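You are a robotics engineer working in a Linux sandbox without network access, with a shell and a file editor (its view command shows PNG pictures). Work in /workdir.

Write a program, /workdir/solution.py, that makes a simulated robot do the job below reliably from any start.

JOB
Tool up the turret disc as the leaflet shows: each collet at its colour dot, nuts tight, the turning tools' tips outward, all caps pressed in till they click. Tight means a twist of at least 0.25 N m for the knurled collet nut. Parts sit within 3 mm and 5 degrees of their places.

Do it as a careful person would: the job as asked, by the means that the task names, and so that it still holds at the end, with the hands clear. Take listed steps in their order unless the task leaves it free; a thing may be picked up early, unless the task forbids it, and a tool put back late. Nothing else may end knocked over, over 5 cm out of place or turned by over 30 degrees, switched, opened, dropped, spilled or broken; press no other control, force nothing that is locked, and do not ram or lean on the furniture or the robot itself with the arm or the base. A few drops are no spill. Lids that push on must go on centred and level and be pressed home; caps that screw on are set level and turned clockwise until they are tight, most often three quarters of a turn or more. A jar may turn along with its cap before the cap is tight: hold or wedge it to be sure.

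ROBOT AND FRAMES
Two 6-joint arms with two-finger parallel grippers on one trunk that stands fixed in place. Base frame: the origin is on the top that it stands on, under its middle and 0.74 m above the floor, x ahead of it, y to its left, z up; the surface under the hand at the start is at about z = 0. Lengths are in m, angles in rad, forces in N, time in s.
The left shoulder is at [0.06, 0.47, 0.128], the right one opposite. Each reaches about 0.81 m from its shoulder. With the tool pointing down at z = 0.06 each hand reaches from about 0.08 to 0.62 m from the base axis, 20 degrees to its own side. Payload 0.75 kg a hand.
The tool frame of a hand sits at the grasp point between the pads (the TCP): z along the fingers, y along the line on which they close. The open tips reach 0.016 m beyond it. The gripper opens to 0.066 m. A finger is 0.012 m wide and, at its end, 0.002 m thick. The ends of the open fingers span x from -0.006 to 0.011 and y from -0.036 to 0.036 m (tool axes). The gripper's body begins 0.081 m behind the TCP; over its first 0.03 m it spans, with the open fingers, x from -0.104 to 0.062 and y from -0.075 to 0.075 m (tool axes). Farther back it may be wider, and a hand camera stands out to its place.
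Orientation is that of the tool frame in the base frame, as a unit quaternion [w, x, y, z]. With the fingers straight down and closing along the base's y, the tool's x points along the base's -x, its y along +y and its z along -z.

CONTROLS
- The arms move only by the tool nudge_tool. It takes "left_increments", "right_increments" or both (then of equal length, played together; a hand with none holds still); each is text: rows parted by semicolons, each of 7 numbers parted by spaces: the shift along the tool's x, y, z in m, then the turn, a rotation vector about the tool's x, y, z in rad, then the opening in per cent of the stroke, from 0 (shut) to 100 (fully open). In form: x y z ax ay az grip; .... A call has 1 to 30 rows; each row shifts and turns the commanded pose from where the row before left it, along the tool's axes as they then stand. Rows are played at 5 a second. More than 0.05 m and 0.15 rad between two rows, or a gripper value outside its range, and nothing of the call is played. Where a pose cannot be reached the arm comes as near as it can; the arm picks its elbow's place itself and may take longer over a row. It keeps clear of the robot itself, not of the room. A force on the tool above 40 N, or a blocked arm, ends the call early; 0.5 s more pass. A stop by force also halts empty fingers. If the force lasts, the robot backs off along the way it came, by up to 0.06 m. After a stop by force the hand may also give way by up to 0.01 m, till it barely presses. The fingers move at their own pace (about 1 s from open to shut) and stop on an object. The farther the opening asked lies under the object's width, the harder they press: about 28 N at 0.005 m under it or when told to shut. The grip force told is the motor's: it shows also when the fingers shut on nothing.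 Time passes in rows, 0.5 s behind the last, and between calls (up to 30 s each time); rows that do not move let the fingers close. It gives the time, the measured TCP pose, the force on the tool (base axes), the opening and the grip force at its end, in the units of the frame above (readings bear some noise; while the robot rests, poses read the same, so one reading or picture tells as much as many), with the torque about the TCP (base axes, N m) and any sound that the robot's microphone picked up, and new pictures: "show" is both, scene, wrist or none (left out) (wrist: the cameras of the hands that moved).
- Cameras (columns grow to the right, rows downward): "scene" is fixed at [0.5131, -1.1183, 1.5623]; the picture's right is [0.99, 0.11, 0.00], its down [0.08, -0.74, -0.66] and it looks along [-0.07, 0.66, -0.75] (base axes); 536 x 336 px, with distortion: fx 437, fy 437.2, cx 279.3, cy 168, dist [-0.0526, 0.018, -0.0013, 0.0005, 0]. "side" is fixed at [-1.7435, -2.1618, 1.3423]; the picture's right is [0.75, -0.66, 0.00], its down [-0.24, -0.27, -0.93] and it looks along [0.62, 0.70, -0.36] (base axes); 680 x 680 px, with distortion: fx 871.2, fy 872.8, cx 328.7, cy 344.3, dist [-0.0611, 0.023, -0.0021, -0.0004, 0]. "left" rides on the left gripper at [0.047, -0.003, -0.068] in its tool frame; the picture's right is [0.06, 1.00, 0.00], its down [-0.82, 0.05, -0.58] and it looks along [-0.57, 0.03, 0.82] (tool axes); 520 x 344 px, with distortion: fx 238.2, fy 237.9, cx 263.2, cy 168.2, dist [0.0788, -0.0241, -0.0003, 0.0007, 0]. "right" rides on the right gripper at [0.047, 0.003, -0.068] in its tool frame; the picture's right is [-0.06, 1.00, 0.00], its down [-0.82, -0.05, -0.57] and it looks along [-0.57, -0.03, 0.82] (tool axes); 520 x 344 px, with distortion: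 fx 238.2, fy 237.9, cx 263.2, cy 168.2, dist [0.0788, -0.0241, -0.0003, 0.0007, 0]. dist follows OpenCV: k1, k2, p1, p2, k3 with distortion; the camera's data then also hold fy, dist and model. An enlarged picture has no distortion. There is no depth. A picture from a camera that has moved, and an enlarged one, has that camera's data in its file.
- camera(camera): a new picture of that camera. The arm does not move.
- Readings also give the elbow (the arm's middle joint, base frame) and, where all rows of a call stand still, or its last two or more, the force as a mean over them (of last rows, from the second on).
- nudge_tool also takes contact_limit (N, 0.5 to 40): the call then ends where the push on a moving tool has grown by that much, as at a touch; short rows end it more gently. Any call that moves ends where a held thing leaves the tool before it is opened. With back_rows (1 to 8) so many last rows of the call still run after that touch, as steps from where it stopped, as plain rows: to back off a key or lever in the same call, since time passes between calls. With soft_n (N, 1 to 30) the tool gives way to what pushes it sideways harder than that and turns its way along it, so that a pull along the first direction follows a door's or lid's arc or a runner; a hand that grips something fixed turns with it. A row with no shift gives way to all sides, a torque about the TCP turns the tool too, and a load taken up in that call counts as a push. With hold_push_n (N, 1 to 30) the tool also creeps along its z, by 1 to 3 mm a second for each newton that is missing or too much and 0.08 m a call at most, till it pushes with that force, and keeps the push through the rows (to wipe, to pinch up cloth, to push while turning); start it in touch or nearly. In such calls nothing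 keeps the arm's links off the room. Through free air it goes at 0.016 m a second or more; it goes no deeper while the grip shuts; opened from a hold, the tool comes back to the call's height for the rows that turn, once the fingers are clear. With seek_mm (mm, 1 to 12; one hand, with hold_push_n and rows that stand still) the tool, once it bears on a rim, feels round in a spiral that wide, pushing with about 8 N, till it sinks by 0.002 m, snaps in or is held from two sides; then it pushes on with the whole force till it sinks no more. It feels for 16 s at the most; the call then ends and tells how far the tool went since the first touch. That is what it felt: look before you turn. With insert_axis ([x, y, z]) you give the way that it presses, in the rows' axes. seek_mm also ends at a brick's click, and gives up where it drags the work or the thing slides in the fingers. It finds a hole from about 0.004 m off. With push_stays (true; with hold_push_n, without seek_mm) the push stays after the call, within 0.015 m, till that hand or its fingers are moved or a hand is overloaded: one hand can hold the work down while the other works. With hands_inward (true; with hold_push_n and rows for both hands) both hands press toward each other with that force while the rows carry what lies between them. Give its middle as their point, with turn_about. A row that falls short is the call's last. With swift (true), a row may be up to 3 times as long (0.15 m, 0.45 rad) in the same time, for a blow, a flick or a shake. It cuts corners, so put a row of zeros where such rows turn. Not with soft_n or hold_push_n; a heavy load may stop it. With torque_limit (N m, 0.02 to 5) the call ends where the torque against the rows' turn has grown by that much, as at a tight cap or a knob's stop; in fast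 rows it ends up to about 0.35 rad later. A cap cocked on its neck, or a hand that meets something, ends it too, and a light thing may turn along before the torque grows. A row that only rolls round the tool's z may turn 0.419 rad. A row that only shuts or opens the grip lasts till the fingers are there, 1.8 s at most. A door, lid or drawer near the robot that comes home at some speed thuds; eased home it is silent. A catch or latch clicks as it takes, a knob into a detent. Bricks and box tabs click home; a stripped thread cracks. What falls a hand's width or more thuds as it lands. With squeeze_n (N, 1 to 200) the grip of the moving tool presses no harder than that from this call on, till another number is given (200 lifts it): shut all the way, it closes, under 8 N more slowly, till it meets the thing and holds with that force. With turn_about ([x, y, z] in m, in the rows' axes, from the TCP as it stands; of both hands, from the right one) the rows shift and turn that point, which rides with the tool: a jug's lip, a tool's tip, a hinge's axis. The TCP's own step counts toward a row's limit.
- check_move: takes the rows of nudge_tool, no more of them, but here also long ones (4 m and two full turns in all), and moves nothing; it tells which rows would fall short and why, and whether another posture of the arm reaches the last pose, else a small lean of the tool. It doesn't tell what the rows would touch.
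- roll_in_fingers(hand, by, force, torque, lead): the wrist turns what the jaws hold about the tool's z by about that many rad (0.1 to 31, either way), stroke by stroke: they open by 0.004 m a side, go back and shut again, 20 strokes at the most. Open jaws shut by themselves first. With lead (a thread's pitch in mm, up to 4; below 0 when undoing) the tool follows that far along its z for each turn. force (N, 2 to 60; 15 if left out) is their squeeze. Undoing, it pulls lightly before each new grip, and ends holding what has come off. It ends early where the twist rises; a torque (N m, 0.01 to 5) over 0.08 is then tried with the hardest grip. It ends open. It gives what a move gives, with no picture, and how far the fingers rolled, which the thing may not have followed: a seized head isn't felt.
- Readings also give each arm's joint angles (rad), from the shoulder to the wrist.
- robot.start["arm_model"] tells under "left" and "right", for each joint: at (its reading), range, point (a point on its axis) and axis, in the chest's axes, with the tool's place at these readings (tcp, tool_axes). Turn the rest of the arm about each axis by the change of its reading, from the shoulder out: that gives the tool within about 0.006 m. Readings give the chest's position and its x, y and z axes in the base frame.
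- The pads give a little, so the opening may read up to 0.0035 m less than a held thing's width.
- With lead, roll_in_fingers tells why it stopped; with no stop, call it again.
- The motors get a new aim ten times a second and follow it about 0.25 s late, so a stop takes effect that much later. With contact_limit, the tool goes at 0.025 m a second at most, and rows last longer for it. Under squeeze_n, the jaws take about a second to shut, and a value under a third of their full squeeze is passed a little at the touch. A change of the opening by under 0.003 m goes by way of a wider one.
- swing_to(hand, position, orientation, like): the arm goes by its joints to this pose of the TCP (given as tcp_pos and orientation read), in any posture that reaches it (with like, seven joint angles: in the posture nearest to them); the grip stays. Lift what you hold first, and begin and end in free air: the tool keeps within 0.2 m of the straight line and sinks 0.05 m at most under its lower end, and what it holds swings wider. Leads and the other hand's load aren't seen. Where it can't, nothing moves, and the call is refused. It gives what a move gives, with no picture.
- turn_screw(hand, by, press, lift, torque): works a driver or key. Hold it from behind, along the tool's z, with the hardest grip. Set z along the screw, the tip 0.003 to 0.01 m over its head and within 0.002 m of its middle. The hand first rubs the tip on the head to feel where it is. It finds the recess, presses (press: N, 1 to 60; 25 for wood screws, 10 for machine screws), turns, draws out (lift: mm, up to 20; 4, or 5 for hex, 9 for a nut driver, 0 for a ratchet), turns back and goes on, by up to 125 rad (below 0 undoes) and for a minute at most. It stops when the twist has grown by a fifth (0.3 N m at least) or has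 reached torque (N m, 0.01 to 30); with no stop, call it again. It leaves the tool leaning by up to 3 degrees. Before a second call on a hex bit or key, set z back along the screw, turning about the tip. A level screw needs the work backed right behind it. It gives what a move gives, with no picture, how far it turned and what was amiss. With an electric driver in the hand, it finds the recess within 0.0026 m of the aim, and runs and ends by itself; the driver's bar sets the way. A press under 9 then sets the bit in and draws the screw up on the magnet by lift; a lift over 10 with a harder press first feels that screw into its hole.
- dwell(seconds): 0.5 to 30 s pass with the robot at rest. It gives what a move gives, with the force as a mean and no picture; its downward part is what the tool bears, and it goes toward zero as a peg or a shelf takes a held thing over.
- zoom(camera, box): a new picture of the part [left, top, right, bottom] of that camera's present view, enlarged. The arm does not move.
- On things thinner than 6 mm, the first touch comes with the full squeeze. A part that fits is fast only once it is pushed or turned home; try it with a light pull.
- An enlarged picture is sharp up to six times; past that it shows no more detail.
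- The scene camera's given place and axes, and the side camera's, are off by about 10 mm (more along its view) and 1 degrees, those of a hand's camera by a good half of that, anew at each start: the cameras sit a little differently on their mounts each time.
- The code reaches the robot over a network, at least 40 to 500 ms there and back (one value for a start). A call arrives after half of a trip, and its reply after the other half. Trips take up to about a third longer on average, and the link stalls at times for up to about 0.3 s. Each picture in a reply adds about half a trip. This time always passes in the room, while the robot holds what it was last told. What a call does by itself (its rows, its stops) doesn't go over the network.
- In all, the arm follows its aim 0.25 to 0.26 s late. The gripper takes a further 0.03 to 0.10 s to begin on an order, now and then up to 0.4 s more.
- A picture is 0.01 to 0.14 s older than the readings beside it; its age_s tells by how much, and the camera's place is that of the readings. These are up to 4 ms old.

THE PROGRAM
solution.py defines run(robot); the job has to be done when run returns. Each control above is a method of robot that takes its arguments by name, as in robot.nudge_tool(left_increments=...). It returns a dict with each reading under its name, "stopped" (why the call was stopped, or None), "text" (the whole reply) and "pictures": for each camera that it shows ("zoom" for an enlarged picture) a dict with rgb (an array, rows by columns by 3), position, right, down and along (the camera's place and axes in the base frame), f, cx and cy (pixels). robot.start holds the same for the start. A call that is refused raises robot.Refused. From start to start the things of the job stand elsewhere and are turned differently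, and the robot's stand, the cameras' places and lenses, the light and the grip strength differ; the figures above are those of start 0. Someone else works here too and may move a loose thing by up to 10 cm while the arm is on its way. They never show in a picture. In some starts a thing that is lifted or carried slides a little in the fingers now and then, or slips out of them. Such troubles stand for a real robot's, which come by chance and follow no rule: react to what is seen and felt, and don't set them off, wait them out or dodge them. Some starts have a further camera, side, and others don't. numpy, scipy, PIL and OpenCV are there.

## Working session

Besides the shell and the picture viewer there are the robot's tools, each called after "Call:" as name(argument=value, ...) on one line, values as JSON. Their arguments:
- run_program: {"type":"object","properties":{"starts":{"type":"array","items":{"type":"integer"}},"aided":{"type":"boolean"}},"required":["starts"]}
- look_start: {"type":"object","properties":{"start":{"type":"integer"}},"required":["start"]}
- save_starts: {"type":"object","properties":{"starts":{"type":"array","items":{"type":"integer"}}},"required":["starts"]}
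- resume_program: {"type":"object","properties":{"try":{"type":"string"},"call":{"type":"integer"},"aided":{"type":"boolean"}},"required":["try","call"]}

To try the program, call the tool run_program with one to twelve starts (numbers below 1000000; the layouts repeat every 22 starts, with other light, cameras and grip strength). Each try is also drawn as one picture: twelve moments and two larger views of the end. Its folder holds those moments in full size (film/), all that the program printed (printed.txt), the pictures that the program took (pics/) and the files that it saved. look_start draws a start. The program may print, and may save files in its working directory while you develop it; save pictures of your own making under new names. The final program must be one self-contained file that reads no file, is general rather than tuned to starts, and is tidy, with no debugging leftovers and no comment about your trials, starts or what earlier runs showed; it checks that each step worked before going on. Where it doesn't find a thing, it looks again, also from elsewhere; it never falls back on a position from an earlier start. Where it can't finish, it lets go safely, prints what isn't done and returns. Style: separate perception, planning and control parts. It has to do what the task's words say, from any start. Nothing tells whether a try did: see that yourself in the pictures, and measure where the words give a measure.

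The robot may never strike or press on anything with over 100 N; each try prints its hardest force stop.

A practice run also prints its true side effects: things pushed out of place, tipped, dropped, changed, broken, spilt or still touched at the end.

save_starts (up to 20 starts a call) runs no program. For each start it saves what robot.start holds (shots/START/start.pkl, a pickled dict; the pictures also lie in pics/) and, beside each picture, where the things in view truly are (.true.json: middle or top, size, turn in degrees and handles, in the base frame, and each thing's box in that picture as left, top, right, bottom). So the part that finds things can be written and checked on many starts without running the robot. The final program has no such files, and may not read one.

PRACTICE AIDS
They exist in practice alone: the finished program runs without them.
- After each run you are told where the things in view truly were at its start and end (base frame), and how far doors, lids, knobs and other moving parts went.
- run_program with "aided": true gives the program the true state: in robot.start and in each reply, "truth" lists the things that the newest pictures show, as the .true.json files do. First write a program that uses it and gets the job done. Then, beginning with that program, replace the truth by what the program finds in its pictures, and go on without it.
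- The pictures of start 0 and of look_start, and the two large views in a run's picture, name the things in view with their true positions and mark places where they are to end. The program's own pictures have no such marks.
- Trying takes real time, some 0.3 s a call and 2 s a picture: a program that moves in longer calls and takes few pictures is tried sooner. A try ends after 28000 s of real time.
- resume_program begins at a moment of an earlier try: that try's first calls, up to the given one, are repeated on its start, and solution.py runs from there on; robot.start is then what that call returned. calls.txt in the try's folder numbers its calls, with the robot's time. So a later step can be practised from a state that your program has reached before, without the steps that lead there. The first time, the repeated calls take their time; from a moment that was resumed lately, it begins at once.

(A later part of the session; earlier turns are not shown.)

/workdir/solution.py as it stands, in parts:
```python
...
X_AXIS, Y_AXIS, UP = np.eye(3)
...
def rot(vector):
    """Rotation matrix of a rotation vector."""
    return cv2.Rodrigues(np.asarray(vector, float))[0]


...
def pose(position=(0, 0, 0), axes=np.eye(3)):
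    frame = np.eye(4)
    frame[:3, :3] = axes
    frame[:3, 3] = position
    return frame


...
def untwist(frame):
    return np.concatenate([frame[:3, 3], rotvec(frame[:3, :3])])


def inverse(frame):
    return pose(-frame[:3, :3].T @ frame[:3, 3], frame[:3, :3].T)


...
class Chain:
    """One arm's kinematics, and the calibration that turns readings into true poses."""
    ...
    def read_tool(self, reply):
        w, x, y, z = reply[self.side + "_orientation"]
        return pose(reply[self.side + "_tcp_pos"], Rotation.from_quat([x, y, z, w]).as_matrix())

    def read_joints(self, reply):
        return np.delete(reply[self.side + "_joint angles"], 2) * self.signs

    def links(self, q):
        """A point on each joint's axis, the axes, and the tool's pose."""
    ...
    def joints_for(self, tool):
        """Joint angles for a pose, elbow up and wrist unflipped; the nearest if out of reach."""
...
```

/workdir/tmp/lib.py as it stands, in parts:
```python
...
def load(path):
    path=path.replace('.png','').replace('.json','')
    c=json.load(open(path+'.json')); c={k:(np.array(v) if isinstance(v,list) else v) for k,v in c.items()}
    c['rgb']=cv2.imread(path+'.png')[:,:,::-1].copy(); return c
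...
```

```bash
cd /workdir && cat solution.py && cat tmp/dev.py && cat tmp/mo.py
```

```text
import math
from functools import cached_property

import cv2
import numpy as np
from scipy.optimize import least_squares
from scipy.spatial import ConvexHull
from scipy.spatial.transform import Rotation

MM = 0.001
DEG = math.pi / 180
X_AXIS, Y_AXIS, UP = np.eye(3)


# =============================================================================
# Geometry
# =============================================================================

def unit(v):
    v = np.asarray(v, float)
    return v / np.maximum(np.linalg.norm(v, axis=-1, keepdims=True), 1e-12)


def rot(vector):
    """Rotation matrix of a rotation vector."""
    return cv2.Rodrigues(np.asarray(vector, float))[0]


def rotvec(matrix):
    return Rotation.from_matrix(matrix).as_rotvec()


def pose(position=(0, 0, 0), axes=np.eye(3)):
    frame = np.eye(4)
    frame[:3, :3] = axes
    frame[:3, 3] = position
    return frame


def shift(x=0.0, y=0.0, z=0.0):
    return pose((x, y, z))


def turn(axis, angle):
    return pose(axes=rot(np.asarray(axis, float) * angle))


def twist(values):
    """Pose from a shift and a rotation vector."""
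    return pose(values[:3], rot(values[3:6]))


def untwist(frame):
    return np.concatenate([frame[:3, 3], rotvec(frame[:3, :3])])


def inverse(frame):
    return pose(-frame[:3, :3].T @ frame[:3, 3], frame[:3, :3].T)


def apply(frame, points):
    return np.asarray(points) @ frame[:3, :3].T + frame[:3, 3]


def angle_between(a, b):
    return math.acos(np.clip(unit(a) @ unit(b), -1, 1))


def wrap(angle, period=2 * math.pi):
    return (angle + period / 2) % period - period / 2


def swing(a, b):
    """Smallest rotation that takes direction a to direction b."""
    axis = np.cross(unit(a), unit(b))
    if np.linalg.norm(axis) < 1e-9:
        axis = np.cross(a, X_AXIS if abs(unit(a)[0]) < 0.9 else Y_AXIS)
    return rot(unit(axis) * angle_between(a, b))


def heading(frame):
    return math.atan2(frame[1, 0], frame[0, 0])


def rectangle(half_x, half_y, corner=0.0):
    """Anticlockwise outline, with its corners cut off if asked."""
    x, y, c = half_x, half_y, corner
    if not corner:
        return np.array([(x, y), (-x, y), (-x, -y), (x, -y)])
    return np.array([(x, y - c), (x - c, y), (c - x, y), (-x, y - c),
                     (-x, c - y), (c - x, -y), (x - c, -y), (x, c - y)])


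def regular(sides, apothem):
    angles = (np.arange(sides) + 0.5) * 2 * math.pi / sides
    return np.column_stack([np.cos(angles), np.sin(angles)]) * apothem / math.cos(math.pi / sides)


class Shape:
    """A body as convex solids plus points along the edges that a camera can see.

    The builders take millimetres; everything stored is in metres.
    """

    def __init__(self, spacing=2.0):
        self.spacing = spacing
        self.edges = np.zeros((0, 13))   # point, tangent, the two faces' normals, weight
        self.cones = []                  # round faces, whose outline depends on the view
        self.solids = []                 # (normals, offsets, corners)

    def _add(self, points, tangents, normal_a, normal_b, weight):
        columns = np.broadcast_arrays(points * MM, tangents, normal_a, normal_b)
        rows = np.hstack(columns + (np.full((len(points), 1), weight),))
        self.edges = np.vstack([self.edges, rows])

    def line(self, start, end, normal_a, normal_b, weight=1.0):
        start, end = np.asarray(start, float), np.asarray(end, float)
        count = max(1, round(np.linalg.norm(end - start) / self.spacing))
        steps = (np.arange(count)[:, None] + 0.5) / count
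        self._add(start + steps * (end - start), unit(end - start), unit(normal_a), unit(normal_b), weight)
        return self

    def outline(self, corners, z, weight=1.0):
        """A polygon drawn on, or cut into, an upward face."""
        for a, b in zip(corners, np.roll(corners, -1, axis=0)):
            self.line((*a, z), (*b, z), UP, UP, weight)
        return self

    def circle(self, radius, z, centre=(0, 0), faces=((0, 1), (0, 1)), weight=1.0):
        """A ring edge; faces gives the (radial, axial) normals on its two sides."""
        count = max(16, round(2 * math.pi * radius / self.spacing))
        angles = np.arange(count) * 2 * math.pi / count
        radial = np.column_stack([np.cos(angles), np.sin(angles), np.zeros(count)])
        normals = [unit(radial * out + UP * up) for out, up in faces]
        self._add(radial * radius + (*centre, z), np.cross(UP, radial), *normals, weight)
        return self

    def solid(self, corners):
        corners = np.asarray(corners, float) * MM
        planes = np.unique(np.round(ConvexHull(corners).equations, 7), axis=0)
        self.solids.append((planes[:, :3], -planes[:, 3], corners))
        return self

    def prism(self, corners, bottom, top, weight=1.0, foot=1.0):
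        corners = np.asarray(corners, float)
        following = np.roll(corners, -1, axis=0)
        sides = unit(np.cross(np.pad(following - corners, ((0, 0), (0, 1))), UP))
        for i, (a, b) in enumerate(zip(corners, following)):
            self.line((*a, top), (*b, top), UP, sides[i], weight)
            if foot:
                self.line((*a, bottom), (*b, bottom), -UP, sides[i], weight * foot)
            self.line((*a, bottom), (*a, top), sides[i - 1], sides[i], weight)
        return self.solid([(*c, z) for c in corners for z in (bottom, top)])

    def lathe(self, profile, centre=(0, 0), weight=1.0):
        """A convex turned body; profile lists (radius, z) from the bottom up."""
        profile = np.asarray(profile, float)
        steps = np.diff(profile, axis=0)
        normals = np.vstack([(0, -1), unit(steps[:, ::-1] * (1, -1)), (0, 1)])
        for i, (radius, z) in enumerate(profile):
            self.circle(radius, z, centre, normals[i:i + 2], weight)
        for a, b, normal in zip(profile, profile[1:], normals[1:]):
            count = round(np.linalg.norm(b - a) / self.spacing)
            if count:
                along = a + (np.arange(count)[:, None] + 0.5) / count * (b - a)
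                self.cones.append((along * MM, normal, np.array([*centre, 0]) * MM, weight))
        ring = regular(20, math.cos(math.pi / 20))
        return self.solid([(*(c * radius + centre), z) for radius, z in profile for c in ring])

    def corners(self):
        return np.vstack([corners for _, _, corners in self.solids])

    def hides(self, points, eye, margin=0.0):
        """Whether the body, grown by margin, lies between the eye and each point."""
        rays = eye - points
        lengths = np.linalg.norm(rays, axis=1)
        rays = rays / lengths[:, None]
        hidden = np.zeros(len(points), bool)
        for normals, offsets, _ in self.solids:
            slope = rays @ normals.T
            slope[np.abs(slope) < 1e-9] = 1e-9
            reach = (offsets + margin - points @ normals.T) / slope
            enter = np.maximum(np.where(slope < 0, reach, -np.inf).max(axis=1), 0)
            leave = np.minimum(np.where(slope > 0, reach, np.inf).min(axis=1), lengths)
            hidden |= leave - enter > 1.5 * MM
        return hidden

    def depth_of(self, points):
        """How far each point is inside the body; negative outside."""
        return np.max([(offsets - points @ normals.T).min(axis=1) for normals, offsets, _ in self.solids], axis=0)

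    def seen_from(self, eye):
        """Points, tangents and weights of the edges that are visible from the eye."""
        sight = unit(eye - self.edges[:, :3])
        facing = np.maximum((sight * self.edges[:, 6:9]).sum(1), (sight * self.edges[:, 9:12]).sum(1))
        rows = [self.edges[facing > 0.03][:, [0, 1, 2, 3, 4, 5, 12]]]
        for along, (out, up), centre, weight in self.cones:
            x, y, z = eye - centre
            radius, height = along[0]
            cosine = (out * radius - up * (z - height)) / (out * math.hypot(x, y) + 1e-12)
            if abs(cosine) < 1:
                for angle in math.atan2(y, x) + np.array([1, -1]) * math.acos(cosine):
                    radial = np.array([math.cos(angle), math.sin(angle), 0])
                    points = centre + along[:, :1] * radial + along[:, 1:] * UP
                    rows.append(np.hstack([points, np.tile([*(out * UP - up * radial), weight], (len(points), 1))]))
        rows = np.vstack(rows)
        rows = rows[~self.hides(rows[:, :3], eye)]
        return rows[:, :3], rows[:, 3:6], rows[:, 6]
# =============================================================================
# Geometry: the arms
# =============================================================================

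class Chain:
    """One arm's kinematics, and the calibration that turns readings into true poses."""

    # Joint offsets, joint sag per N m, then the camera's shift and turn on its mount.
    ERROR_SPREAD = np.array([2 * DEG, 1 * DEG, 1 * DEG, 3 * DEG, 3 * DEG, 3 * DEG]
                            + [0.001 * DEG, 0.05 * DEG, 0.1 * DEG, 0.3 * DEG, 0.3 * DEG, 0.3 * DEG]
                            + [5 * MM, 5 * MM, 9 * MM, 1 * DEG, 1 * DEG, 1 * DEG])

    def __init__(self, start, side):
        model = start["arm_model"][side]
        joints = [0, 1, 3, 4, 5, 6]
        points = np.array(model["point"])[joints] + start["chest position"]
        mirror = math.copysign(1, model["axis"][0][2])
        self.side = side
        self.signs = np.array([mirror, 1, 1, mirror, 1, mirror])
        self.limits = np.sort(np.array(model["range"])[joints] * self.signs[:, None], axis=1)
        self.shoulder = points[1]
        self.upper = np.linalg.norm(points[2] - points[1])
        self.fore = np.linalg.norm(points[4] - points[2])
        self.hand = np.linalg.norm(np.add(model["tcp"], start["chest position"]) - points[4])
        elbow = points[2] - points[1]
        outward = rot(UP * mirror * model["at"][0]) @ X_AXIS
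        self.crank = math.atan2(elbow @ outward, elbow[2]) - model["at"][1]
        self.mount = inverse(self.read_tool(start)) @ View(start["pictures"][side]).frame
        self.errors = np.zeros(18)

    def read_tool(self, reply):
        w, x, y, z = reply[self.side + "_orientation"]
        return pose(reply[self.side + "_tcp_pos"], Rotation.from_quat([x, y, z, w]).as_matrix())

    def read_joints(self, reply):
        return np.delete(reply[self.side + "_joint angles"], 2) * self.signs

    def links(self, q):
        """A point on each joint's axis, the axes, and the tool's pose."""
        yawed = rot(UP * q[0])
        elbow = self.shoulder + yawed @ rot(Y_AXIS * (q[1] + self.crank))[:, 2] * self.upper
        fore = yawed @ rot(Y_AXIS * (q[1] + q[2]))
        wrist = elbow + fore[:, 2] * self.fore
        rolled = fore @ rot(UP * q[3])
        tool = rolled @ rot(Y_AXIS * q[4]) @ rot(UP * q[5])
        points = np.array([self.shoulder, self.shoulder, elbow, wrist, wrist, wrist])
        axes = np.array([UP, yawed[:, 1], yawed[:, 1], fore[:, 2], rolled[:, 1], tool[:, 2]])
        return points, axes, pose(wrist + tool[:, 2] * self.hand, tool)

    def stretch(self, tool):
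        """How far the wrist is from the shoulder, as a share of the straight arm."""
        return np.linalg.norm(tool[:3, 3] - tool[:3, 2] * self.hand - self.shoulder) / (self.upper + self.fore)

    def joints_for(self, tool):
        """Joint angles for a pose, elbow up and wrist unflipped; the nearest if out of reach."""
        x, y, z = tool[:3, 3] - tool[:3, 2] * self.hand - self.shoulder
        span = min(math.sqrt(x * x + y * y + z * z), self.upper + self.fore - 1e-6)
        slope = math.atan2(math.hypot(x, y), z)
        cosine = (span ** 2 + self.upper ** 2 - self.fore ** 2) / (2 * span * self.upper)
        upper = slope - math.acos(np.clip(cosine, -1, 1))
        fore = slope + math.asin(np.clip(self.upper / self.fore * math.sin(slope - upper), -1, 1))
        yaw = math.atan2(y, x)
        wrist = (rot(UP * yaw) @ rot(Y_AXIS * fore)).T @ tool[:3, :3]
        return np.array([yaw, upper - self.crank, fore - upper + self.crank,
                         math.atan2(wrist[1, 2], wrist[0, 2]), math.acos(np.clip(wrist[2, 2], -1, 1)),
                         math.atan2(wrist[2, 1], -wrist[2, 0])])

    def correction(self, q, errors):
        """The motion, in the base frame, from the pose that is read to the true one."""
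        points, axes, tool = self.links(q)
        shoulder, elbow, wrist = points[1:4]
        centres = np.array([shoulder, 0.4 * shoulder + 0.6 * elbow, 0.65 * elbow + 0.35 * wrist,
                            0.15 * elbow + 0.85 * wrist, 0.75 * wrist + 0.25 * tool[:3, 3],
                            apply(tool, (-0.01, 0, -0.09))])
        weights = np.array([0, 7.7, 3.1, 4.0, 2.0, 6.4])
        carried = np.cumsum(weights[::-1])[::-1, None]
        moments = np.cumsum((centres * weights[:, None])[::-1], axis=0)[::-1] - points * carried
        torques = moments[:, 0] * axes[:, 1] - moments[:, 1] * axes[:, 0]
        motion = np.eye(4)
        for point, axis, angle in zip(points, axes, errors[:6] + errors[6:12] * torques):
            turned = rot(axis * angle)
            motion = motion @ pose(point - turned @ point, turned)
        return motion

    def true_tool(self, read, q):
        return self.correction(q, self.errors) @ read

    def true_mount(self):
        return self.mount @ twist(self.errors[12:])

    def true_camera(self, read, q, errors=None):
        errors = self.errors if errors is None else errors
        return self.correction(q, errors) @ read @ twist(errors[12:])

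    def reading_for(self, true):
        """The pose that must be read for the tool to be truly at the given one."""
        read = true
        for _ in range(3):
            read = inverse(self.correction(self.joints_for(read), self.errors)) @ true
        return read
# =============================================================================
# Perception: pictures and edge fitting
# =============================================================================

class View:
    """A picture with its lens; frame is the camera's pose (right, down, along)."""

    def __init__(self, picture):
        self.rgb = np.ascontiguousarray(picture["rgb"], np.uint8)
        self.height, self.width = self.rgb.shape[:2]
        self.focal = np.array([picture["f"], picture.get("fy", picture["f"])], float)
        self.centre = np.array([picture["cx"], picture["cy"]], float)
        self.dist = np.array(picture.get("dist", np.zeros(5)), float)
        axes = np.column_stack([picture["right"], picture["down"], picture["along"]])
        self.frame = pose(picture["position"], Rotation.from_matrix(axes).as_matrix())
        self.blocked = np.zeros((self.height, self.width), bool)
        self.tones = cv2.GaussianBlur(np.log(self.rgb.astype(np.float32) + 25), (0, 0), 0.7)

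    def project(self, points):
        """Pixels of points that are given in the camera's frame."""
        xy = points[..., :2] / np.maximum(points[..., 2:], 1e-3)
        x, y = xy[..., 0], xy[..., 1]
        k1, k2, p1, p2, _ = self.dist
        r2 = np.minimum(x * x + y * y, 2.5)
        scale = 1 + k1 * r2 + k2 * r2 * r2
        bent = np.stack([x * scale + 2 * p1 * x * y + p2 * (r2 + 2 * x * x),
                         y * scale + 2 * p2 * x * y + p1 * (r2 + 2 * y * y)], axis=-1)
        return bent * self.focal + self.centre

    def pixels(self, points):
        return self.project(apply(inverse(self.frame), points))

    def rays(self, pixels):
        """Directions in the camera's frame, scaled to unit depth."""
        lens = np.array([[self.focal[0], 0, self.centre[0]], [0, self.focal[1], self.centre[1]], [0, 0, 1]])
        xy = cv2.undistortPoints(np.asarray(pixels, float).reshape(-1, 1, 2), lens, self.dist)[:, 0]
        return np.column_stack([xy, np.ones(len(xy))])

    def on_level(self, pixels, z):
        """Where the rays through the pixels meet the level plane at height z."""
        rays = self.rays(pixels) @ self.frame[:3, :3].T
        eye = self.frame[:3, 3]
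        return eye + rays * ((z - eye[2]) / np.minimum(rays[:, 2], -1e-3))[:, None]

    def shows(self, pixels, border=2):
        u, v = np.rint(np.clip(pixels, -1e4, 1e4)).astype(int).T
        inside = (u >= border) & (v >= border) & (u < self.width - border) & (v < self.height - border)
        return inside & ~self.blocked[np.clip(v, 0, self.height - 1), np.clip(u, 0, self.width - 1)]

    def edge_profiles(self, pixels, normals, reach):
        """Edge strength along each normal, from -reach to reach pixels."""
        steps = np.arange(-reach - 1, reach + 2)[None, :, None]
        total = 0
        for aside in (-1.2, 0, 1.2):
            spots = pixels[:, None] + steps * normals[:, None] + aside * (normals[:, ::-1] * (1, -1))[:, None]
            total = total + cv2.remap(self.tones, spots.astype(np.float32), None, cv2.INTER_LINEAR,
                                      borderMode=cv2.BORDER_REPLICATE)
        return np.linalg.norm(total[:, 2:] - total[:, :-2], axis=2) / 6

    @cached_property
    def edge_maps(self):
        """For each of eight directions, how surely an edge runs that way near each pixel."""
        smooth = cv2.GaussianBlur(self.tones, (0, 0), 0.7)
        dx, dy = cv2.Sobel(smooth, -1, 1, 0) / 8, cv2.Sobel(smooth, -1, 0, 1) / 8
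        xx, yy, xy = (dx * dx).sum(2), (dy * dy).sum(2), (dx * dy).sum(2)
        strength = np.sqrt(xx + yy)
        direction = 0.5 * np.arctan2(2 * xy, xx - yy)
        floor = max(0.012, 1.7 * np.median(strength[~self.blocked]))
        quality = np.clip((strength - floor) / (strength + floor), 0, 1) * ~self.blocked
        return np.array([cv2.GaussianBlur(quality * np.cos(direction - k * math.pi / 8) ** 8, (0, 0), 1.0)
                         for k in range(8)], np.float32)

    def best_shift(self, pixels, normals, weights, reach):
        """The whole-pixel shift that lays an outline best on the picture's edges, and its score."""
        reach = int(reach)
        scores = np.zeros((2 * reach + 1, 2 * reach + 1), np.float32)
        bins = np.rint(np.arctan2(normals[:, 1], normals[:, 0]) * 8 / math.pi).astype(int) % 8
        for (u, v), k, weight in zip(np.rint(pixels).astype(int), bins, weights):
            left, top = max(reach - u, 0), max(reach - v, 0)
            window = self.edge_maps[k, v - reach + top:v + reach + 1, u - reach + left:u + reach + 1]
            scores[top:top + window.shape[0], left:left + window.shape[1]] += weight * window
        row, column = np.unravel_index(np.argmax(scores), scores.shape)
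        return np.array([column, row]) - reach, scores.max() / max(weights.sum(), 1e-6)


def outline_in(view, shape, in_camera, others=()):
    """The shape's visible edge points with their pixels, picture normals and weights.

    others lists (shape, pose in the camera) of things that may stand in the way.
    """
    points, tangents, weights = shape.seen_from(inverse(in_camera)[:3, 3])
    spots = apply(in_camera, points)
    pixels = view.project(spots)
    steps = view.project(apply(in_camera, points + tangents * 1e-4)) - pixels
    keep = view.shows(pixels) & (spots[:, 2] > 0.01)
    for other, frame in others:
        back = inverse(frame)
        keep[keep] = ~other.hides(apply(back, spots[keep]), back[:3, 3])
    return points[keep], pixels[keep], unit(steps[keep, ::-1] * (1, -1)), weights[keep]


def match_edges(view, shape, in_camera, reach, others=()):
    """For each visible edge point, the picture's best edge within reach pixels.

    Returns the points, their normals, the matched pixels, the matches' weights
    and the points' own weights.
    """
    points, pixels, normals, weights = outline_in(view, shape, in_camera, others)
    if not len(points):
        return points, normals, pixels, weights, weights
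    reach = max(2, int(round(reach)))
    strength = view.edge_profiles(pixels, normals, reach + 1)
    left, middle, right = strength[:, :-2], strength[:, 1:-1], strength[:, 2:]
    offsets = np.arange(-reach, reach + 1)
    floor = max(0.02, 1.5 * np.percentile(strength, 30))
    quality = np.clip((middle - floor) / (middle + floor), 0, 1) * ((middle >= left) & (middle > right))
    best = np.argmax(quality * np.exp(-0.5 * (offsets / (0.7 * reach)) ** 2), axis=1)
    pick = np.arange(len(points)), best
    fine = 0.5 * (left - right)[pick] / np.minimum((left - 2 * middle + right)[pick], -1e-6)
    found = pixels + normals * (offsets[best] + np.clip(fine, -0.5, 0.5))[:, None]
    return points, normals, found, weights * quality[pick] * view.shows(found), weights
import pickle
DOWN=np.diag([-1.,1,-1])
def run(robot):
    data=[]; C={s:Chain(robot.start,s) for s in('left','right')}; cur={s:C[s].read_tool(robot.start) for s in C}
    def go(s,T,show='none'):
        c=C[s]; q0=c.joints_for(cur[s]); q1=c.joints_for(T)
        for n in range(1,60):
            P=[cur[s]]+[c.links(q0+(q1-q0)*(i+1)/n)[2] for i in range(n)]
            rows=[untwist(inverse(a)@b) for a,b in zip(P,P[1:])]
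            if all(np.linalg.norm(r[:3])<0.048 and np.linalg.norm(r[3:])<0.145 for r in rows): break
        rows=[' '.join('%.5f'%v for v in r)+' 100' for r in rows+[np.zeros(6)]]; cur[s]=P[-1]
        for i in range(0,len(rows),30): r=robot.nudge_tool(**{s+'_increments':';'.join(rows[i:i+30])},show=show if i+30>=len(rows) else 'none')
        return r
    def viewpose(s,r,h,az,pitch):
        az*=DEG; R=rot(UP*az)@rot(-Y_AXIS*pitch*DEG)@DOWN
        eye=C[s].shoulder*[1,1,0]+[r*math.cos(az),r*math.sin(az),h]
        return pose(eye-R@[0.047,0,-0.068],R)
    go('right',viewpose('right',0.2,0.4,0,0))
    for s,views in(('left',[(0.33,0.37,-58,12),(0.33,0.37,-30,12),(0.33,0.37,2,12),(0.25,0.42,28,0),(0.25,0.42,-10,0),(0.25,0.42,-45,0),(0.25,0.42,-82,0),(0.13,0.43,-75,-5),(0.13,0.43,-15,-5),(0.13,0.43,42,-5)]),
                   ('right',[(0.33,0.37,20,12),(0.33,0.37,50,12),(0.33,0.37,78,12),(0.25,0.42,88,0),(0.25,0.42,52,0),(0.25,0.42,15,0),(0.13,0.43,70,-5)])):
        for v in views:
            r=go(s,viewpose(s,*v),'wrist'); data.append(dict(side=s,cam=r['pictures'][s],r={k:x for k,x in r.items() if k!='pictures'}))
            if 'short' in r['text'] or r['stopped']: print('trouble',s,v,r['stopped'])
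    pickle.dump(dict(data=data,start=robot.start),open('survey.pkl','wb'))
import glob,os,sys,pickle,json,time
_src=''.join(open(f).read()+'\n\n' for f in sorted(glob.glob('/workdir/src/*.py')) if os.path.basename(f)<os.environ.get('UPTO','z'))
open('/workdir/tmp/_all.py','w').write(_src)
exec(compile(_src,'/workdir/tmp/_all.py','exec'))
np.set_printoptions(precision=3,suppress=True,linewidth=170)
def draw(view,items,scale=2,box=None):
    im=cv2.resize(view.rgb[:,:,::-1],None,fx=scale,fy=scale,interpolation=cv2.INTER_CUBIC)
    cols=[(0,0,255),(0,255,255),(255,0,255),(0,255,0)]
    for k,(shape,T) in enumerate(items):
        _,px,_,_=outline_in(view,shape,T)
        for u,v in (px+0.5)*scale-0.5: cv2.circle(im,(int(round(u)),int(round(v))),0 if scale<2 else 1,cols[k%4],-1)
    return im
def grid(ims,nc,path='/workdir/tmp/v.png'):
    h=max(i.shape[0] for i in ims); w=max(i.shape[1] for i in ims)
    ims=[np.pad(i,((0,h-i.shape[0]),(0,w-i.shape[1]),(0,0))) for i in ims]
    while len(ims)%nc: ims.append(np.zeros_like(ims[0]))
    cv2.imwrite(path,np.vstack([np.hstack(ims[i:i+nc]) for i in range(0,len(ims),nc)]))
def loadpic(path):
    path=path.replace('.png','').replace('.json','')
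    c=json.load(open(path+'.json')); c['rgb']=cv2.imread(path+'.png')[:,:,::-1].copy(); return c
from scipy.spatial import cKDTree
def refine_params(fn,par,obs,reaches,free=None,prior=None,names=None,others=None):
    """obs: list of dict(v,T); joint GN over shape parameters, each view's pose free"""
    par=np.array(par,float); free=list(range(len(par))) if free is None else free
    for reach in reaches:
        S=fn(par); Sd=[fn(par+1e-3*np.eye(len(par))[i]) for i in free]
        A=np.eye(len(free))*0.5; b=np.zeros(len(free)); keep=[]; res=[]
        for o in obs:
            v,T=o['v'],o['T']; P,N,F,w,w0=match_edges(v,S,T,reach*o.get('k',1),o.get('others',()))
            if len(P)<10: continue
            f=lambda T,P:((v.project(apply(T,P))-F)*N).sum(1)
            r=f(T,P); J=np.column_stack([(f(T@twist(e*1e-5),P)-r)/1e-5 for e in np.eye(6)])
            eye=inverse(T)[:3,3]; K=[]
            for s in Sd:
                Q=s.seen_from(eye)[0]; d,i=cKDTree(Q).query(P); K.append(np.where(d<1e-5,(f(T,Q[i])-r)/1e-3,0))
            K=np.column_stack(K); ww=w/(1+(r/(0.3*reach*o.get('k',1)))**2)**2
            H=J.T@(J*ww[:,None])+np.diag(o.get('damp',[1e3]*3+[1e1]*3)); Hi=np.linalg.inv(H); C=J.T@(K*ww[:,None]); g=J.T@(ww*r)
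            A+=K.T@(K*ww[:,None])-C.T@Hi@C; b+=K.T@(ww*r)-C.T@Hi@g; keep.append((o,Hi,C,g)); res.append(np.sqrt((ww*r*r).sum()/ww.sum()))
        dp=-np.linalg.solve(A,b); par[free]+=dp
        for o,Hi,C,g in keep: o['T']=o['T']@twist(-Hi@(g+C@dp))
    print(' '.join('%s=%.2f'%(n,p) for n,p in zip(names or range(len(par)),par)),'rms %.2f'%np.mean(res))
    return par

def fit_model(fn,par,W,obs,reaches,names,fixed=(),show=True,free_pose=range(6)):
    """shape parameters + one world pose, each view with a small correction of its own"""
    par=np.array(par,float); free=[i for i,n in enumerate(names) if n not in fixed]; fp=list(free_pose)
    for o in obs: o['c']=np.zeros(6)
    S=fn(*par)
    for rep in range(2):
        A=np.eye(3)*1e-2; b=np.zeros(3)
        for o in obs:
            v=o['v']; T=inverse(v.frame)@W; P,px,N,w=outline_in(v,S,T); z=apply(T,P)[:,2].mean()
            sh,sc=v.best_shift(px,N,w,(0.012 if rep==0 else 0.004)*v.focal[0]/z); M=v.frame[:3,:2]; A+=M@M.T; b+=M@(sh*z/v.focal)
        W=shift(*np.linalg.solve(A,b))@W
    for reach in reaches:
        S=fn(*par); Sd=[fn(*(par+1e-3*np.eye(len(par))[i])) for i in free]; n=len(free)+len(fp)
        A=np.diag([30. if reach>4 else 0.5]*len(free)+list(np.array([1e4]*3+[1e3 if reach>4 else 1e2]*3)[fp])); b=np.zeros(n); keep=[]; res=[]
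        for o in obs:
            v=o['v']; T=inverse(v.frame)@W@twist(o['c']); P,N,F,w,w0=match_edges(v,S,T,reach)
            if len(P)<10: continue
            f=lambda T,P:((v.project(apply(T,P))-F)*N).sum(1)
            r=f(T,P); J=np.column_stack([(f(T@twist(e*1e-5),P)-r)/1e-5 for e in np.eye(6)])
            eye=inverse(T)[:3,3]; K=[]
            for s in Sd:
                Q=s.seen_from(eye)[0]; d,i=cKDTree(Q).query(P); K.append(np.where(d<1e-5,(f(T,Q[i])-r)/1e-3,0))
            K=np.column_stack(K+[J[:,fp]]); ww=w/(1+(r/(0.4*reach))**2)**2
            L=np.diag(10/np.array([0.6*MM]*3+[0.1*DEG]*3)**2)
            H=J.T@(J*ww[:,None])+L; Hi=np.linalg.inv(H); C=J.T@(K*ww[:,None]); g=J.T@(ww*r)+L@o['c']
            A+=K.T@(K*ww[:,None])-C.T@Hi@C; b+=K.T@(ww*r)-C.T@Hi@g; keep.append((o,Hi,C,g)); res.append(np.sqrt((ww*r*r).sum()/ww.sum()))
        dp=-np.linalg.solve(A,b); par[free]+=dp[:len(free)]; t=np.zeros(6); t[fp]=dp[len(free):]; W=W@twist(t)
        for o,Hi,C,g in keep: o['c']+=-Hi@(g+C@dp)
    print(fn.__name__,' '.join('%s=%.2f'%(n,p) for n,p in zip(names,par)),'| rms %.2f'%np.mean(res),'at',W[:3,3]*1000,'tilt %.1f'%(angle_between(W[:3,2],UP)/DEG),'yaw %.1f'%(heading(W)/DEG))
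    S=fn(*par)
    return par,W,[draw(o['v'],[(S,inverse(o['v'].frame)@W@twist(o['c']))],1) for o in obs]
import cv2,numpy as np,glob,sys,os
# usage: mo.py [rundir] ncols names...
a=sys.argv[1:]
d=a.pop(0) if os.path.isdir(a[0]) else sorted(glob.glob('runs/*'))[-1]
nc=int(a.pop(0)); I=[]
W=int(os.environ.get('W',520)); H=int(W*2/3)
for n in a:
    for f in (sorted(glob.glob(d+'/'+n+'.png')) or sorted(glob.glob(d+'/pics/'+n+'.png'))):
        im=cv2.imread(f); s=min(W/im.shape[1],H/im.shape[0]); im=cv2.resize(im,None,fx=s,fy=s,interpolation=cv2.INTER_AREA if s<1 else cv2.INTER_CUBIC)
        c=np.zeros((H,W,3),np.uint8); c[:im.shape[0],:im.shape[1]]=im[:H,:W]
        cv2.putText(c,os.path.basename(f)[:-4],(3,14),0,0.5,(0,255,255),1); I.append(c)
while len(I)%nc: I.append(np.zeros((H,W,3),np.uint8))
cv2.imwrite('tmp/v.png',np.vstack([np.hstack(I[i:i+nc]) for i in range(0,len(I),nc)]))
```

```bash
cd /workdir && ls runs/013_start127 runs/013_start127/film; W=400 python tmp/mo.py runs/013_start127 4 'film/*'
```

```text
runs/013_start127:
calls.txt
film
film.png
pics
printed.txt
solution.py
survey.pkl

runs/013_start127/film:
00_0s.png
01_6s.png
02_6s.png
03_12s.png
04_19s.png
05_19s.png
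06_26s.png
07_26s.png
08_32s.png
09_38s.png
10_38s.png
11_41s.png
```

View /workdir/tmp/v.png

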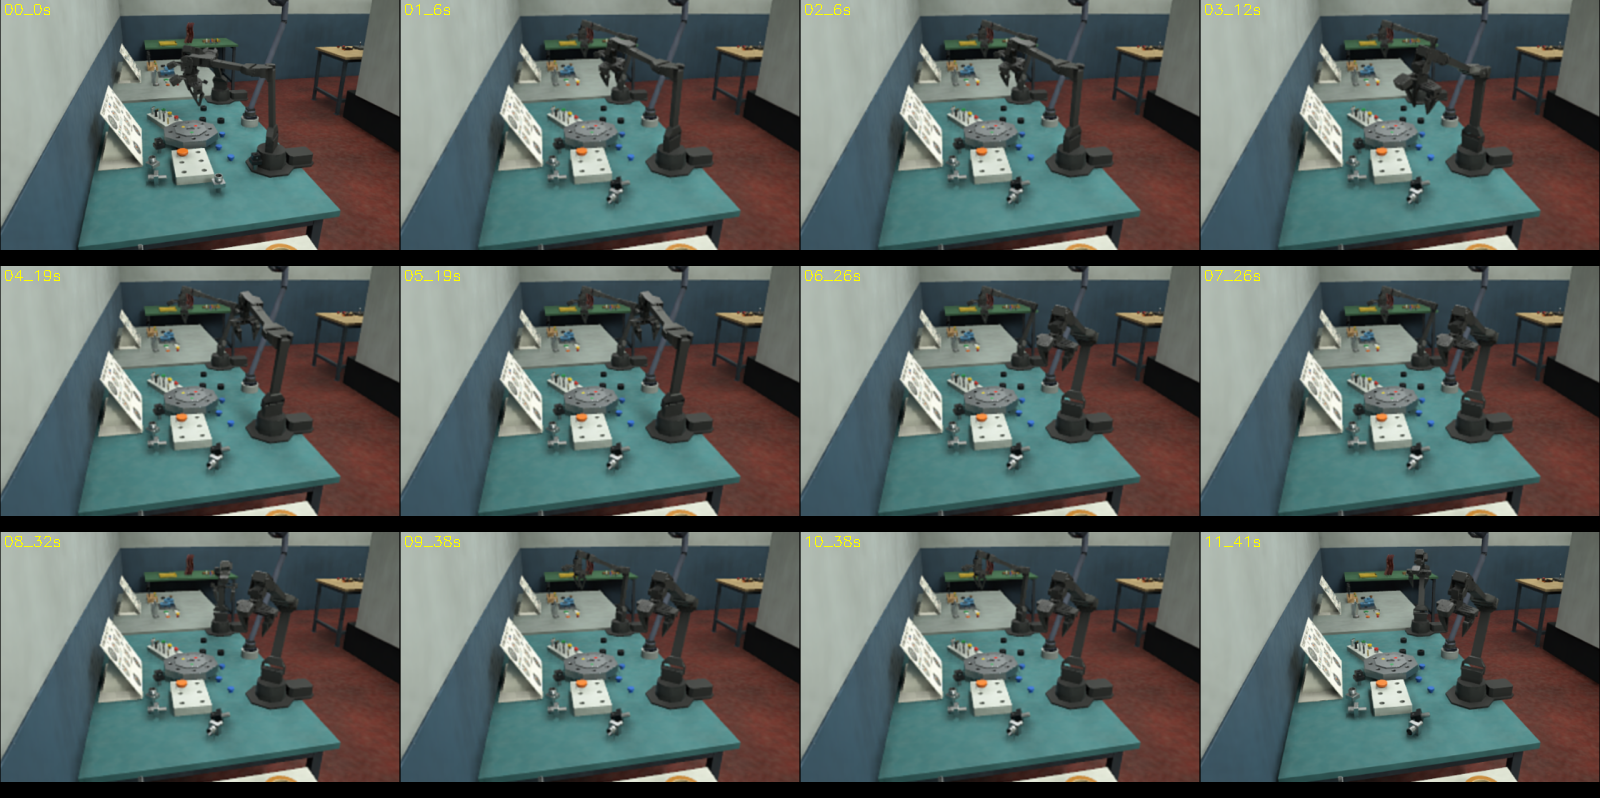

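```bash
cd /workdir && python -c "
import cv2,numpy as np
ims=[]
for r in ('runs/013_start127','runs/012_start117'):
  for f in sorted(__import__('glob').glob(r+'/film/*'))[:2]:
    im=cv2.imread(f); print(im.shape); h,w=im.shape[:2]
    ims.append(cv2.resize(im[int(h*.42):int(h*.9),int(w*.42):int(w*.88)],(700,480),interpolation=cv2.INTER_CUBIC))
cv2.imwrite('tmp/v.png',np.vstack([np.hstack(ims[:2]),np.hstack(ims[2:])]))
"; head -5 runs/013_start127/calls.txt | cut -c1-200; ls shots/17 shots/17/pics; python -c "
import json
for s in (7,17):
  import glob
  for f in glob.glob('/workdir/shots/%d/pics/*scene.true.json'%s):
    d=json.load(open(f))
    for t in (d if isinstance(d,list) else d.get('things',d)):
        if 'holder' in str(t): print(s,t)
"
```

```text
(400, 640, 3)
(400, 640, 3)
(400, 640, 3)
(400, 640, 3)
1 3.3 s nudge_tool
2 6.0 s nudge_tool
3 8.0 s nudge_tool
4 10.1 s nudge_tool
5 12.2 s nudge_tool
shots/17:
pics
start.pkl

shots/17/pics:
000_left.json
000_left.png
000_left.true.json
000_right.json
000_right.png
000_right.true.json
000_scene.json
000_scene.png
000_scene.true.json
000_side.json
000_side.png
000_side.true.json
7 {'name': 'collet holder', 'centre': [0.577, 0.451, 0.037], 'size': [0.046, 0.046, 0.074], 'yaw': 7.0, 'tilt': 0, 'foot_top_z': [0.0, 0.074], 'box': [220, 255, 240, 278]}
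7 {'name': 'collet holder', 'centre': [0.551, 0.18, 0.037], 'size': [0.046, 0.046, 0.074], 'yaw': -160.0, 'tilt': 0, 'foot_top_z': [0.0, 0.074], 'box': [211, 198, 229, 218]}
7 {'name': 'collet holder', 'centre': [0.51, 0.279, 0.037], 'size': [0.046, 0.046, 0.074], 'yaw': 66.0, 'tilt': 0, 'foot_top_z': [0.0, 0.074], 'box': [230, 213, 246, 235]}
7 {'name': 'turning holder', 'centre': [0.139, 0.404, 0.048], 'size': [0.046, 0.046, 0.074], 'yaw': 58.0, 'tilt': 5, 'foot_top_z': [0.009, 0.088], 'box': [350, 211, 366, 234]}
7 {'name': 'turning holder', 'centre': [0.204, 0.537, 0.037], 'size': [0.046, 0.046, 0.074], 'yaw': -121.0, 'tilt': 0, 'foot_top_z': [0.0, 0.074], 'box': [349, 246, 366, 269]}
17 {'name': 'collet holder', 'centre': [0.336, 0.626, 0.037], 'size': [0.046, 0.046, 0.074], 'yaw': -87.0, 'tilt': 0, 'foot_top_z': [0.0, 0.074], 'box': [300, 111, 311, 127]}
17 {'name': 'collet holder', 'centre': [0.576, 0.428, 0.037], 'size': [0.046, 0.046, 0.074], 'yaw': 129.0, 'tilt': 0, 'foot_top_z': [0.0, 0.074], 'box': [343, 144, 357, 160]}
17 {'name': 'collet holder', 'centre': [0.563, 0.514, 0.023], 'size': [0.046, 0.046, 0.074], 'yaw': 174.0, 'tilt': 90, 'foot_top_z': [0.0, 0.046], 'box': [341, 136, 358, 148]}
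17 {'name': 'turning holder', 'centre': [0.538, 0.256, 0.037], 'size': [0.046, 0.046, 0.074], 'yaw': -73.0, 'tilt': 0, 'foot_top_z': [0.0, 0.074], 'box': [329, 167, 342, 185]}
17 {'name': 'turning holder', 'centre': [0.142, 0.503, 0.045], 'size': [0.046, 0.046, 0.074], 'yaw': 180.0, 'tilt': 2, 'foot_top_z': [0.007, 0.083], 'box': [254, 117, 264, 130]}
```

View /workdir/tmp/v.png

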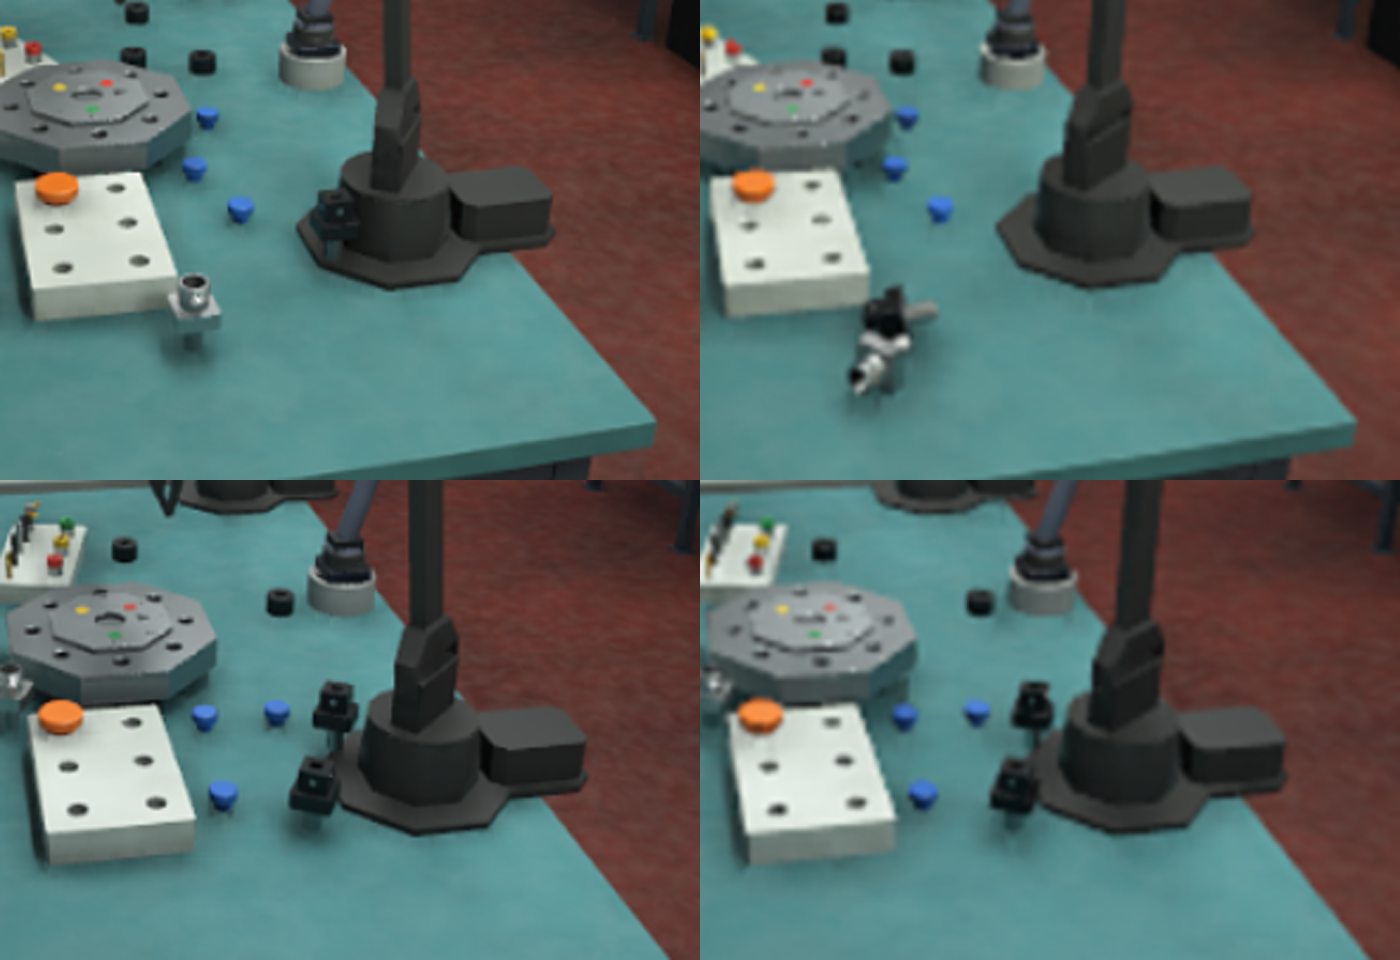

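```bash
cd /workdir && python - <<'E'
exec(open('tmp/dev.py').read())
D=pickle.load(open('runs/012_start110/survey.pkl','rb'))
d=D['data'][1]
print({k:v for k,v in d['r'].items()})
print({k:v for k,v in d['cam'].items() if k!='rgb'})
c=Chain(D['start'],'left'); print(c.limits, c.crank, c.mount)
E
cat > tmp/mk.sh <<'E'
#!/bin/bash
# usage: mk.sh [extra.py]  -> solution.py = src/*.py (+ extra)
cd /workdir; python - "$@" <<'P'
import glob,sys
parts=[open(f).read().strip('\n') for f in sorted(glob.glob('src/*.py'))+sys.argv[1:]]
open('solution.py','w').write('\n\n\n'.join(parts)+'\n')
P
python -m py_compile solution.py && wc -l solution.py
E
chmod +x tmp/mk.sh
cat > tmp/e1.py <<'E'
import pickle
DOWN=np.diag([-1.,1,-1])
def run(robot):
    s='left'; c=Chain(robot.start,s); cur=[c.read_tool(robot.start)]; log=[]
    def play(P,still=0):
        P=[cur[0]]+P
        rows=[untwist(inverse(a)@b) for a,b in zip(P,P[1:])]+[np.zeros(6)]*still
        rows=[' '.join('%.7f'%v for v in r)+' 100' for r in rows]; cur[0]=P[-1]
        r=robot.nudge_tool(**{s+'_increments':';'.join(rows)})
        return r
    def go(q1,tag,n=None,still=0):
        q0=c.joints_for(cur[0]); n=n or int(np.abs(q1-q0).max()/0.06)+1
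        r=play([c.links(q0+(q1-q0)*(i+1)/n)[2] for i in range(n)],still)
        log.append(dict(tag=tag,cmd=q1.copy(),q=c.read_joints(r),T=c.read_tool(r),F=r[s+'_wrist_force'],M=r[s+'_wrist_torque'],t=r['t']))
    R=rot(UP*-0.9)@rot(-Y_AXIS*0.25)@DOWN
    q=c.joints_for(pose((0.36,0.12,0.17),R)); go(q,'go')
    for k in range(3): go(q,'wait',1,4)
    for j in range(6):
        st=[0.004,0.004,0.005,0.012,0.012,0.015][j]
        for k in [1,2,3,4,5,6,5,4,3,2,1,0,-1,-2,-3,-4,-5,-6,-4,-2,0]:
            go(q+np.eye(6)[j]*st*k,j,1)
    pickle.dump(log,open('log.pkl','wb'))
E
tmp/mk.sh tmp/e1.py
```

```text
{'stopped': None, 'text': "t: 7.3\nleft_tcp_pos: [0.3959, 0.2759, 0.3117]\nleft_orientation: [0.097, 0.256, 0.961, -0.027]\nleft_wrist_force: [8.8, -4.8, 6.0]\nleft_wrist_torque: [0.01, 0.06, 0.02]\nleft_finger_gap: 0.0661\nleft_finger_force: 0.0\nleft_joint angles: [0.522, -0.002, 0.0, 1.306, 0.003, 1.639, 0.002]\nleft_elbow: [0.1109, 0.4409, 0.4282]\nright_tcp_pos: [0.3087, -0.4717, 0.3298]\nright_orientation: [-0.003, 0.0, 1.0, 0.008]\nright_wrist_force: [4.8, 0.0, 3.6]\nright_wrist_torque: [-0.06, -0.2, -0.04]\nright_finger_gap: 0.0661\nright_finger_force: 0.1\nright_joint angles: [-0.019, -0.307, 0.0, 1.546, 0.016, 1.908, -0.016]\nright_elbow: [0.0262, -0.4691, 0.432]\nleft joints allow a turn about the tool's z of: [2.967, -2.967]\nchest position: [0.0001, -0.0002, 0.1278]\nchest axes: [[1.0, 0.0, 0.0], [0.0, 1.0, 0.0], [0.0, 0.0, 1.0]]", 't': 7.3, 'left_tcp_pos': [0.3959, 0.2759, 0.3117], 'left_orientation': [0.097, 0.256, 0.961, -0.027], 'left_wrist_force': [8.8, -4.8, 6.0], 'left_wrist_torque': [0.01, 0.06, 0.02], 'left_finger_gap': 0.0661, 'left_finger_force': 0.0, 'left_joint angles': [0.522, -0.002, 0.0, 1.306, 0.003, 1.639, 0.002], 'left_elbow': [0.1109, 0.4409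, 0.4282], 'right_tcp_pos': [0.3087, -0.4717, 0.3298], 'right_orientation': [-0.003, 0.0, 1.0, 0.008], 'right_wrist_force': [4.8, 0.0, 3.6], 'right_wrist_torque': [-0.06, -0.2, -0.04], 'right_finger_gap': 0.0661, 'right_finger_force': 0.1, 'right_joint angles': [-0.019, -0.307, 0.0, 1.546, 0.016, 1.908, -0.016], 'right_elbow': [0.0262, -0.4691, 0.432], "left joints allow a turn about the tool's z of": [2.967, -2.967], 'chest position': [0.0001, -0.0002, 0.1278], 'chest axes': [[1.0, 0.0, 0.0], [0.0, 1.0, 0.0], [0.0, 0.0, 1.0]]}
{'position': array([0.342, 0.304, 0.369]), 'right': array([ 0.446,  0.895, -0.015]), 'down': array([ 0.619, -0.296,  0.727]), 'along': array([ 0.646, -0.333, -0.687]), 'f': 238.2, 'cx': 263.2, 'cy': 168.2, 'fy': 237.9, 'dist': array([ 0.079, -0.024, -0.   ,  0.001,  0.   ]), 'model': 'radial', 'age_s': 0.048}
[[-3.054  3.054]
 [-1.815  1.222]
 [ 0.035  3.107]
 [-3.054  3.054]
 [-1.833  2.199]
 [-3.054  3.054]] 0.19588921629363687 [[ 0.062 -0.816 -0.575  0.047]
 [ 0.998  0.05   0.036 -0.002]
 [-0.    -0.576  0.818 -0.068]
 [ 0.     0.     0.     1.   ]]
457 solution.py
```

Call:
run_program(starts=[0,1])

```text
start 0: the program ran to its end; ended at 125 s after 130 calls; force stops 0; side effects: none; picture: runs/014_start0/film.png
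truly, at the start (base frame, m): collet holder middle [0.351, 0.59, 0.037], turned -6.0 degrees; red collet middle [0.386, -0.119, 0.038], turned -90.0 degrees; gold spot drill middle [0.452, -0.098, 0.037], turned -90.0 degrees; collet holder middle [0.215, 0.288, 0.023], turned 144.0 degrees; yellow collet middle [0.386, -0.194, 0.038], turned -90.0 degrees; black twist drill middle [0.452, -0.146, 0.042], turned -90.0 degrees; collet holder middle [0.226, 0.214, 0.037], turned -161.0 degrees; green collet middle [0.386, -0.269, 0.038], turned -90.0 degrees; silver reamer middle [0.452, -0.194, 0.041], turned -90.0 degrees; turning holder middle [0.626, 0.483, 0.037], turned 120.0 degrees; black facing tool middle [0.443, -0.242, 0.039], turned -90.0 degrees; turning holder middle [0.532, 0.228, 0.037], turned -162.0 degrees; silver threading tool middle [0.444, -0.29, 0.039], turned -90.0 degrees; knurled collet nut middle [0.208, 0.031, 0.013], turned -90.0 degrees; knurled collet nut middle [0.293, -0.125, 0.013], turned 59.0 degrees; knurled collet nut middle [0.248, -0.215, 0.013], turned 95.0 degrees
truly, at the end (base frame, m): collet holder middle [0.351, 0.59, 0.037], turned -6.0 degrees; red collet middle [0.386, -0.119, 0.038], turned -90.0 degrees; gold spot drill middle [0.452, -0.098, 0.037], turned -90.0 degrees; collet holder middle [0.215, 0.288, 0.023], turned 144.0 degrees; yellow collet middle [0.386, -0.194, 0.038], turned -90.0 degrees; black twist drill middle [0.452, -0.146, 0.042], turned -90.0 degrees; collet holder middle [0.226, 0.214, 0.037], turned -161.0 degrees; green collet middle [0.386, -0.269, 0.038], turned -90.0 degrees; silver reamer middle [0.452, -0.194, 0.041], turned -90.0 degrees; turning holder middle [0.626, 0.483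, 0.037], turned 120.0 degrees; black facing tool middle [0.443, -0.242, 0.039], turned -90.0 degrees; turning holder middle [0.532, 0.228, 0.037], turned -162.0 degrees; silver threading tool middle [0.444, -0.29, 0.039], turned -90.0 degrees; knurled collet nut middle [0.208, 0.031, 0.013], turned -90.0 degrees; knurled collet nut middle [0.293, -0.125, 0.013], turned 59.0 degrees; knurled collet nut middle [0.248, -0.215, 0.013], turned 95.0 degrees

start 1: the program ran to its end; ended at 120 s after 130 calls; force stops 0; side effects: none; picture: runs/014_start1/film.png
truly, at the start (base frame, m): collet holder middle [0.293, 0.531, 0.037], turned 135.0 degrees; red collet middle [0.31, -0.167, 0.038], turned -73.0 degrees; gold spot drill middle [0.366, -0.128, 0.037], turned -73.0 degrees; collet holder middle [0.092, 0.189, 0.037], turned -68.0 degrees; yellow collet middle [0.332, -0.239, 0.038], turned -73.0 degrees; black twist drill middle [0.381, -0.174, 0.042], turned -73.0 degrees; collet holder middle [0.498, 0.437, 0.037], turned 160.0 degrees; green collet middle [0.354, -0.311, 0.038], turned -73.0 degrees; silver reamer middle [0.395, -0.219, 0.041], turned -73.0 degrees; turning holder middle [0.451, 0.201, 0.037], turned -72.0 degrees; black facing tool middle [0.401, -0.268, 0.039], turned -73.0 degrees; turning holder middle [0.184, 0.2, 0.037], turned 93.0 degrees; silver threading tool middle [0.416, -0.314, 0.039], turned -73.0 degrees; knurled collet nut middle [0.091, -0.08, 0.013], turned 152.0 degrees; knurled collet nut middle [0.037, -0.201, 0.013], turned 91.0 degrees; knurled collet nut middle [0.128, -0.256, 0.013], turned -170.0 degrees
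truly, at the end (base frame, m): collet holder middle [0.293, 0.531, 0.037], turned 135.0 degrees; red collet middle [0.31, -0.167, 0.038], turned -73.0 degrees; gold spot drill middle [0.366, -0.128, 0.037], turned -73.0 degrees; collet holder middle [0.092, 0.189, 0.037], turned -68.0 degrees; yellow collet middle [0.332, -0.239, 0.038], turned -73.0 degrees; black twist drill middle [0.381, -0.174, 0.042], turned -73.0 degrees; collet holder middle [0.498, 0.437, 0.037], turned 160.0 degrees; green collet middle [0.354, -0.311, 0.038], turned -73.0 degrees; silver reamer middle [0.395, -0.219, 0.041], turned -73.0 degrees; turning holder middle [0.451, 0.201, 0.037], turned -72.0 degrees; black facing tool middle [0.401, -0.268, 0.039], turned -73.0 degrees; turning holder middle [0.184, 0.2, 0.037], turned 93.0 degrees; silver threading tool middle [0.416, -0.314, 0.039], turned -73.0 degrees; knurled collet nut middle [0.091, -0.08, 0.013], turned 152.0 degrees; knurled collet nut middle [0.037, -0.201, 0.013], turned 91.0 degrees; knurled collet nut middle [0.128, -0.256, 0.013], turned -170.0 degrees
```

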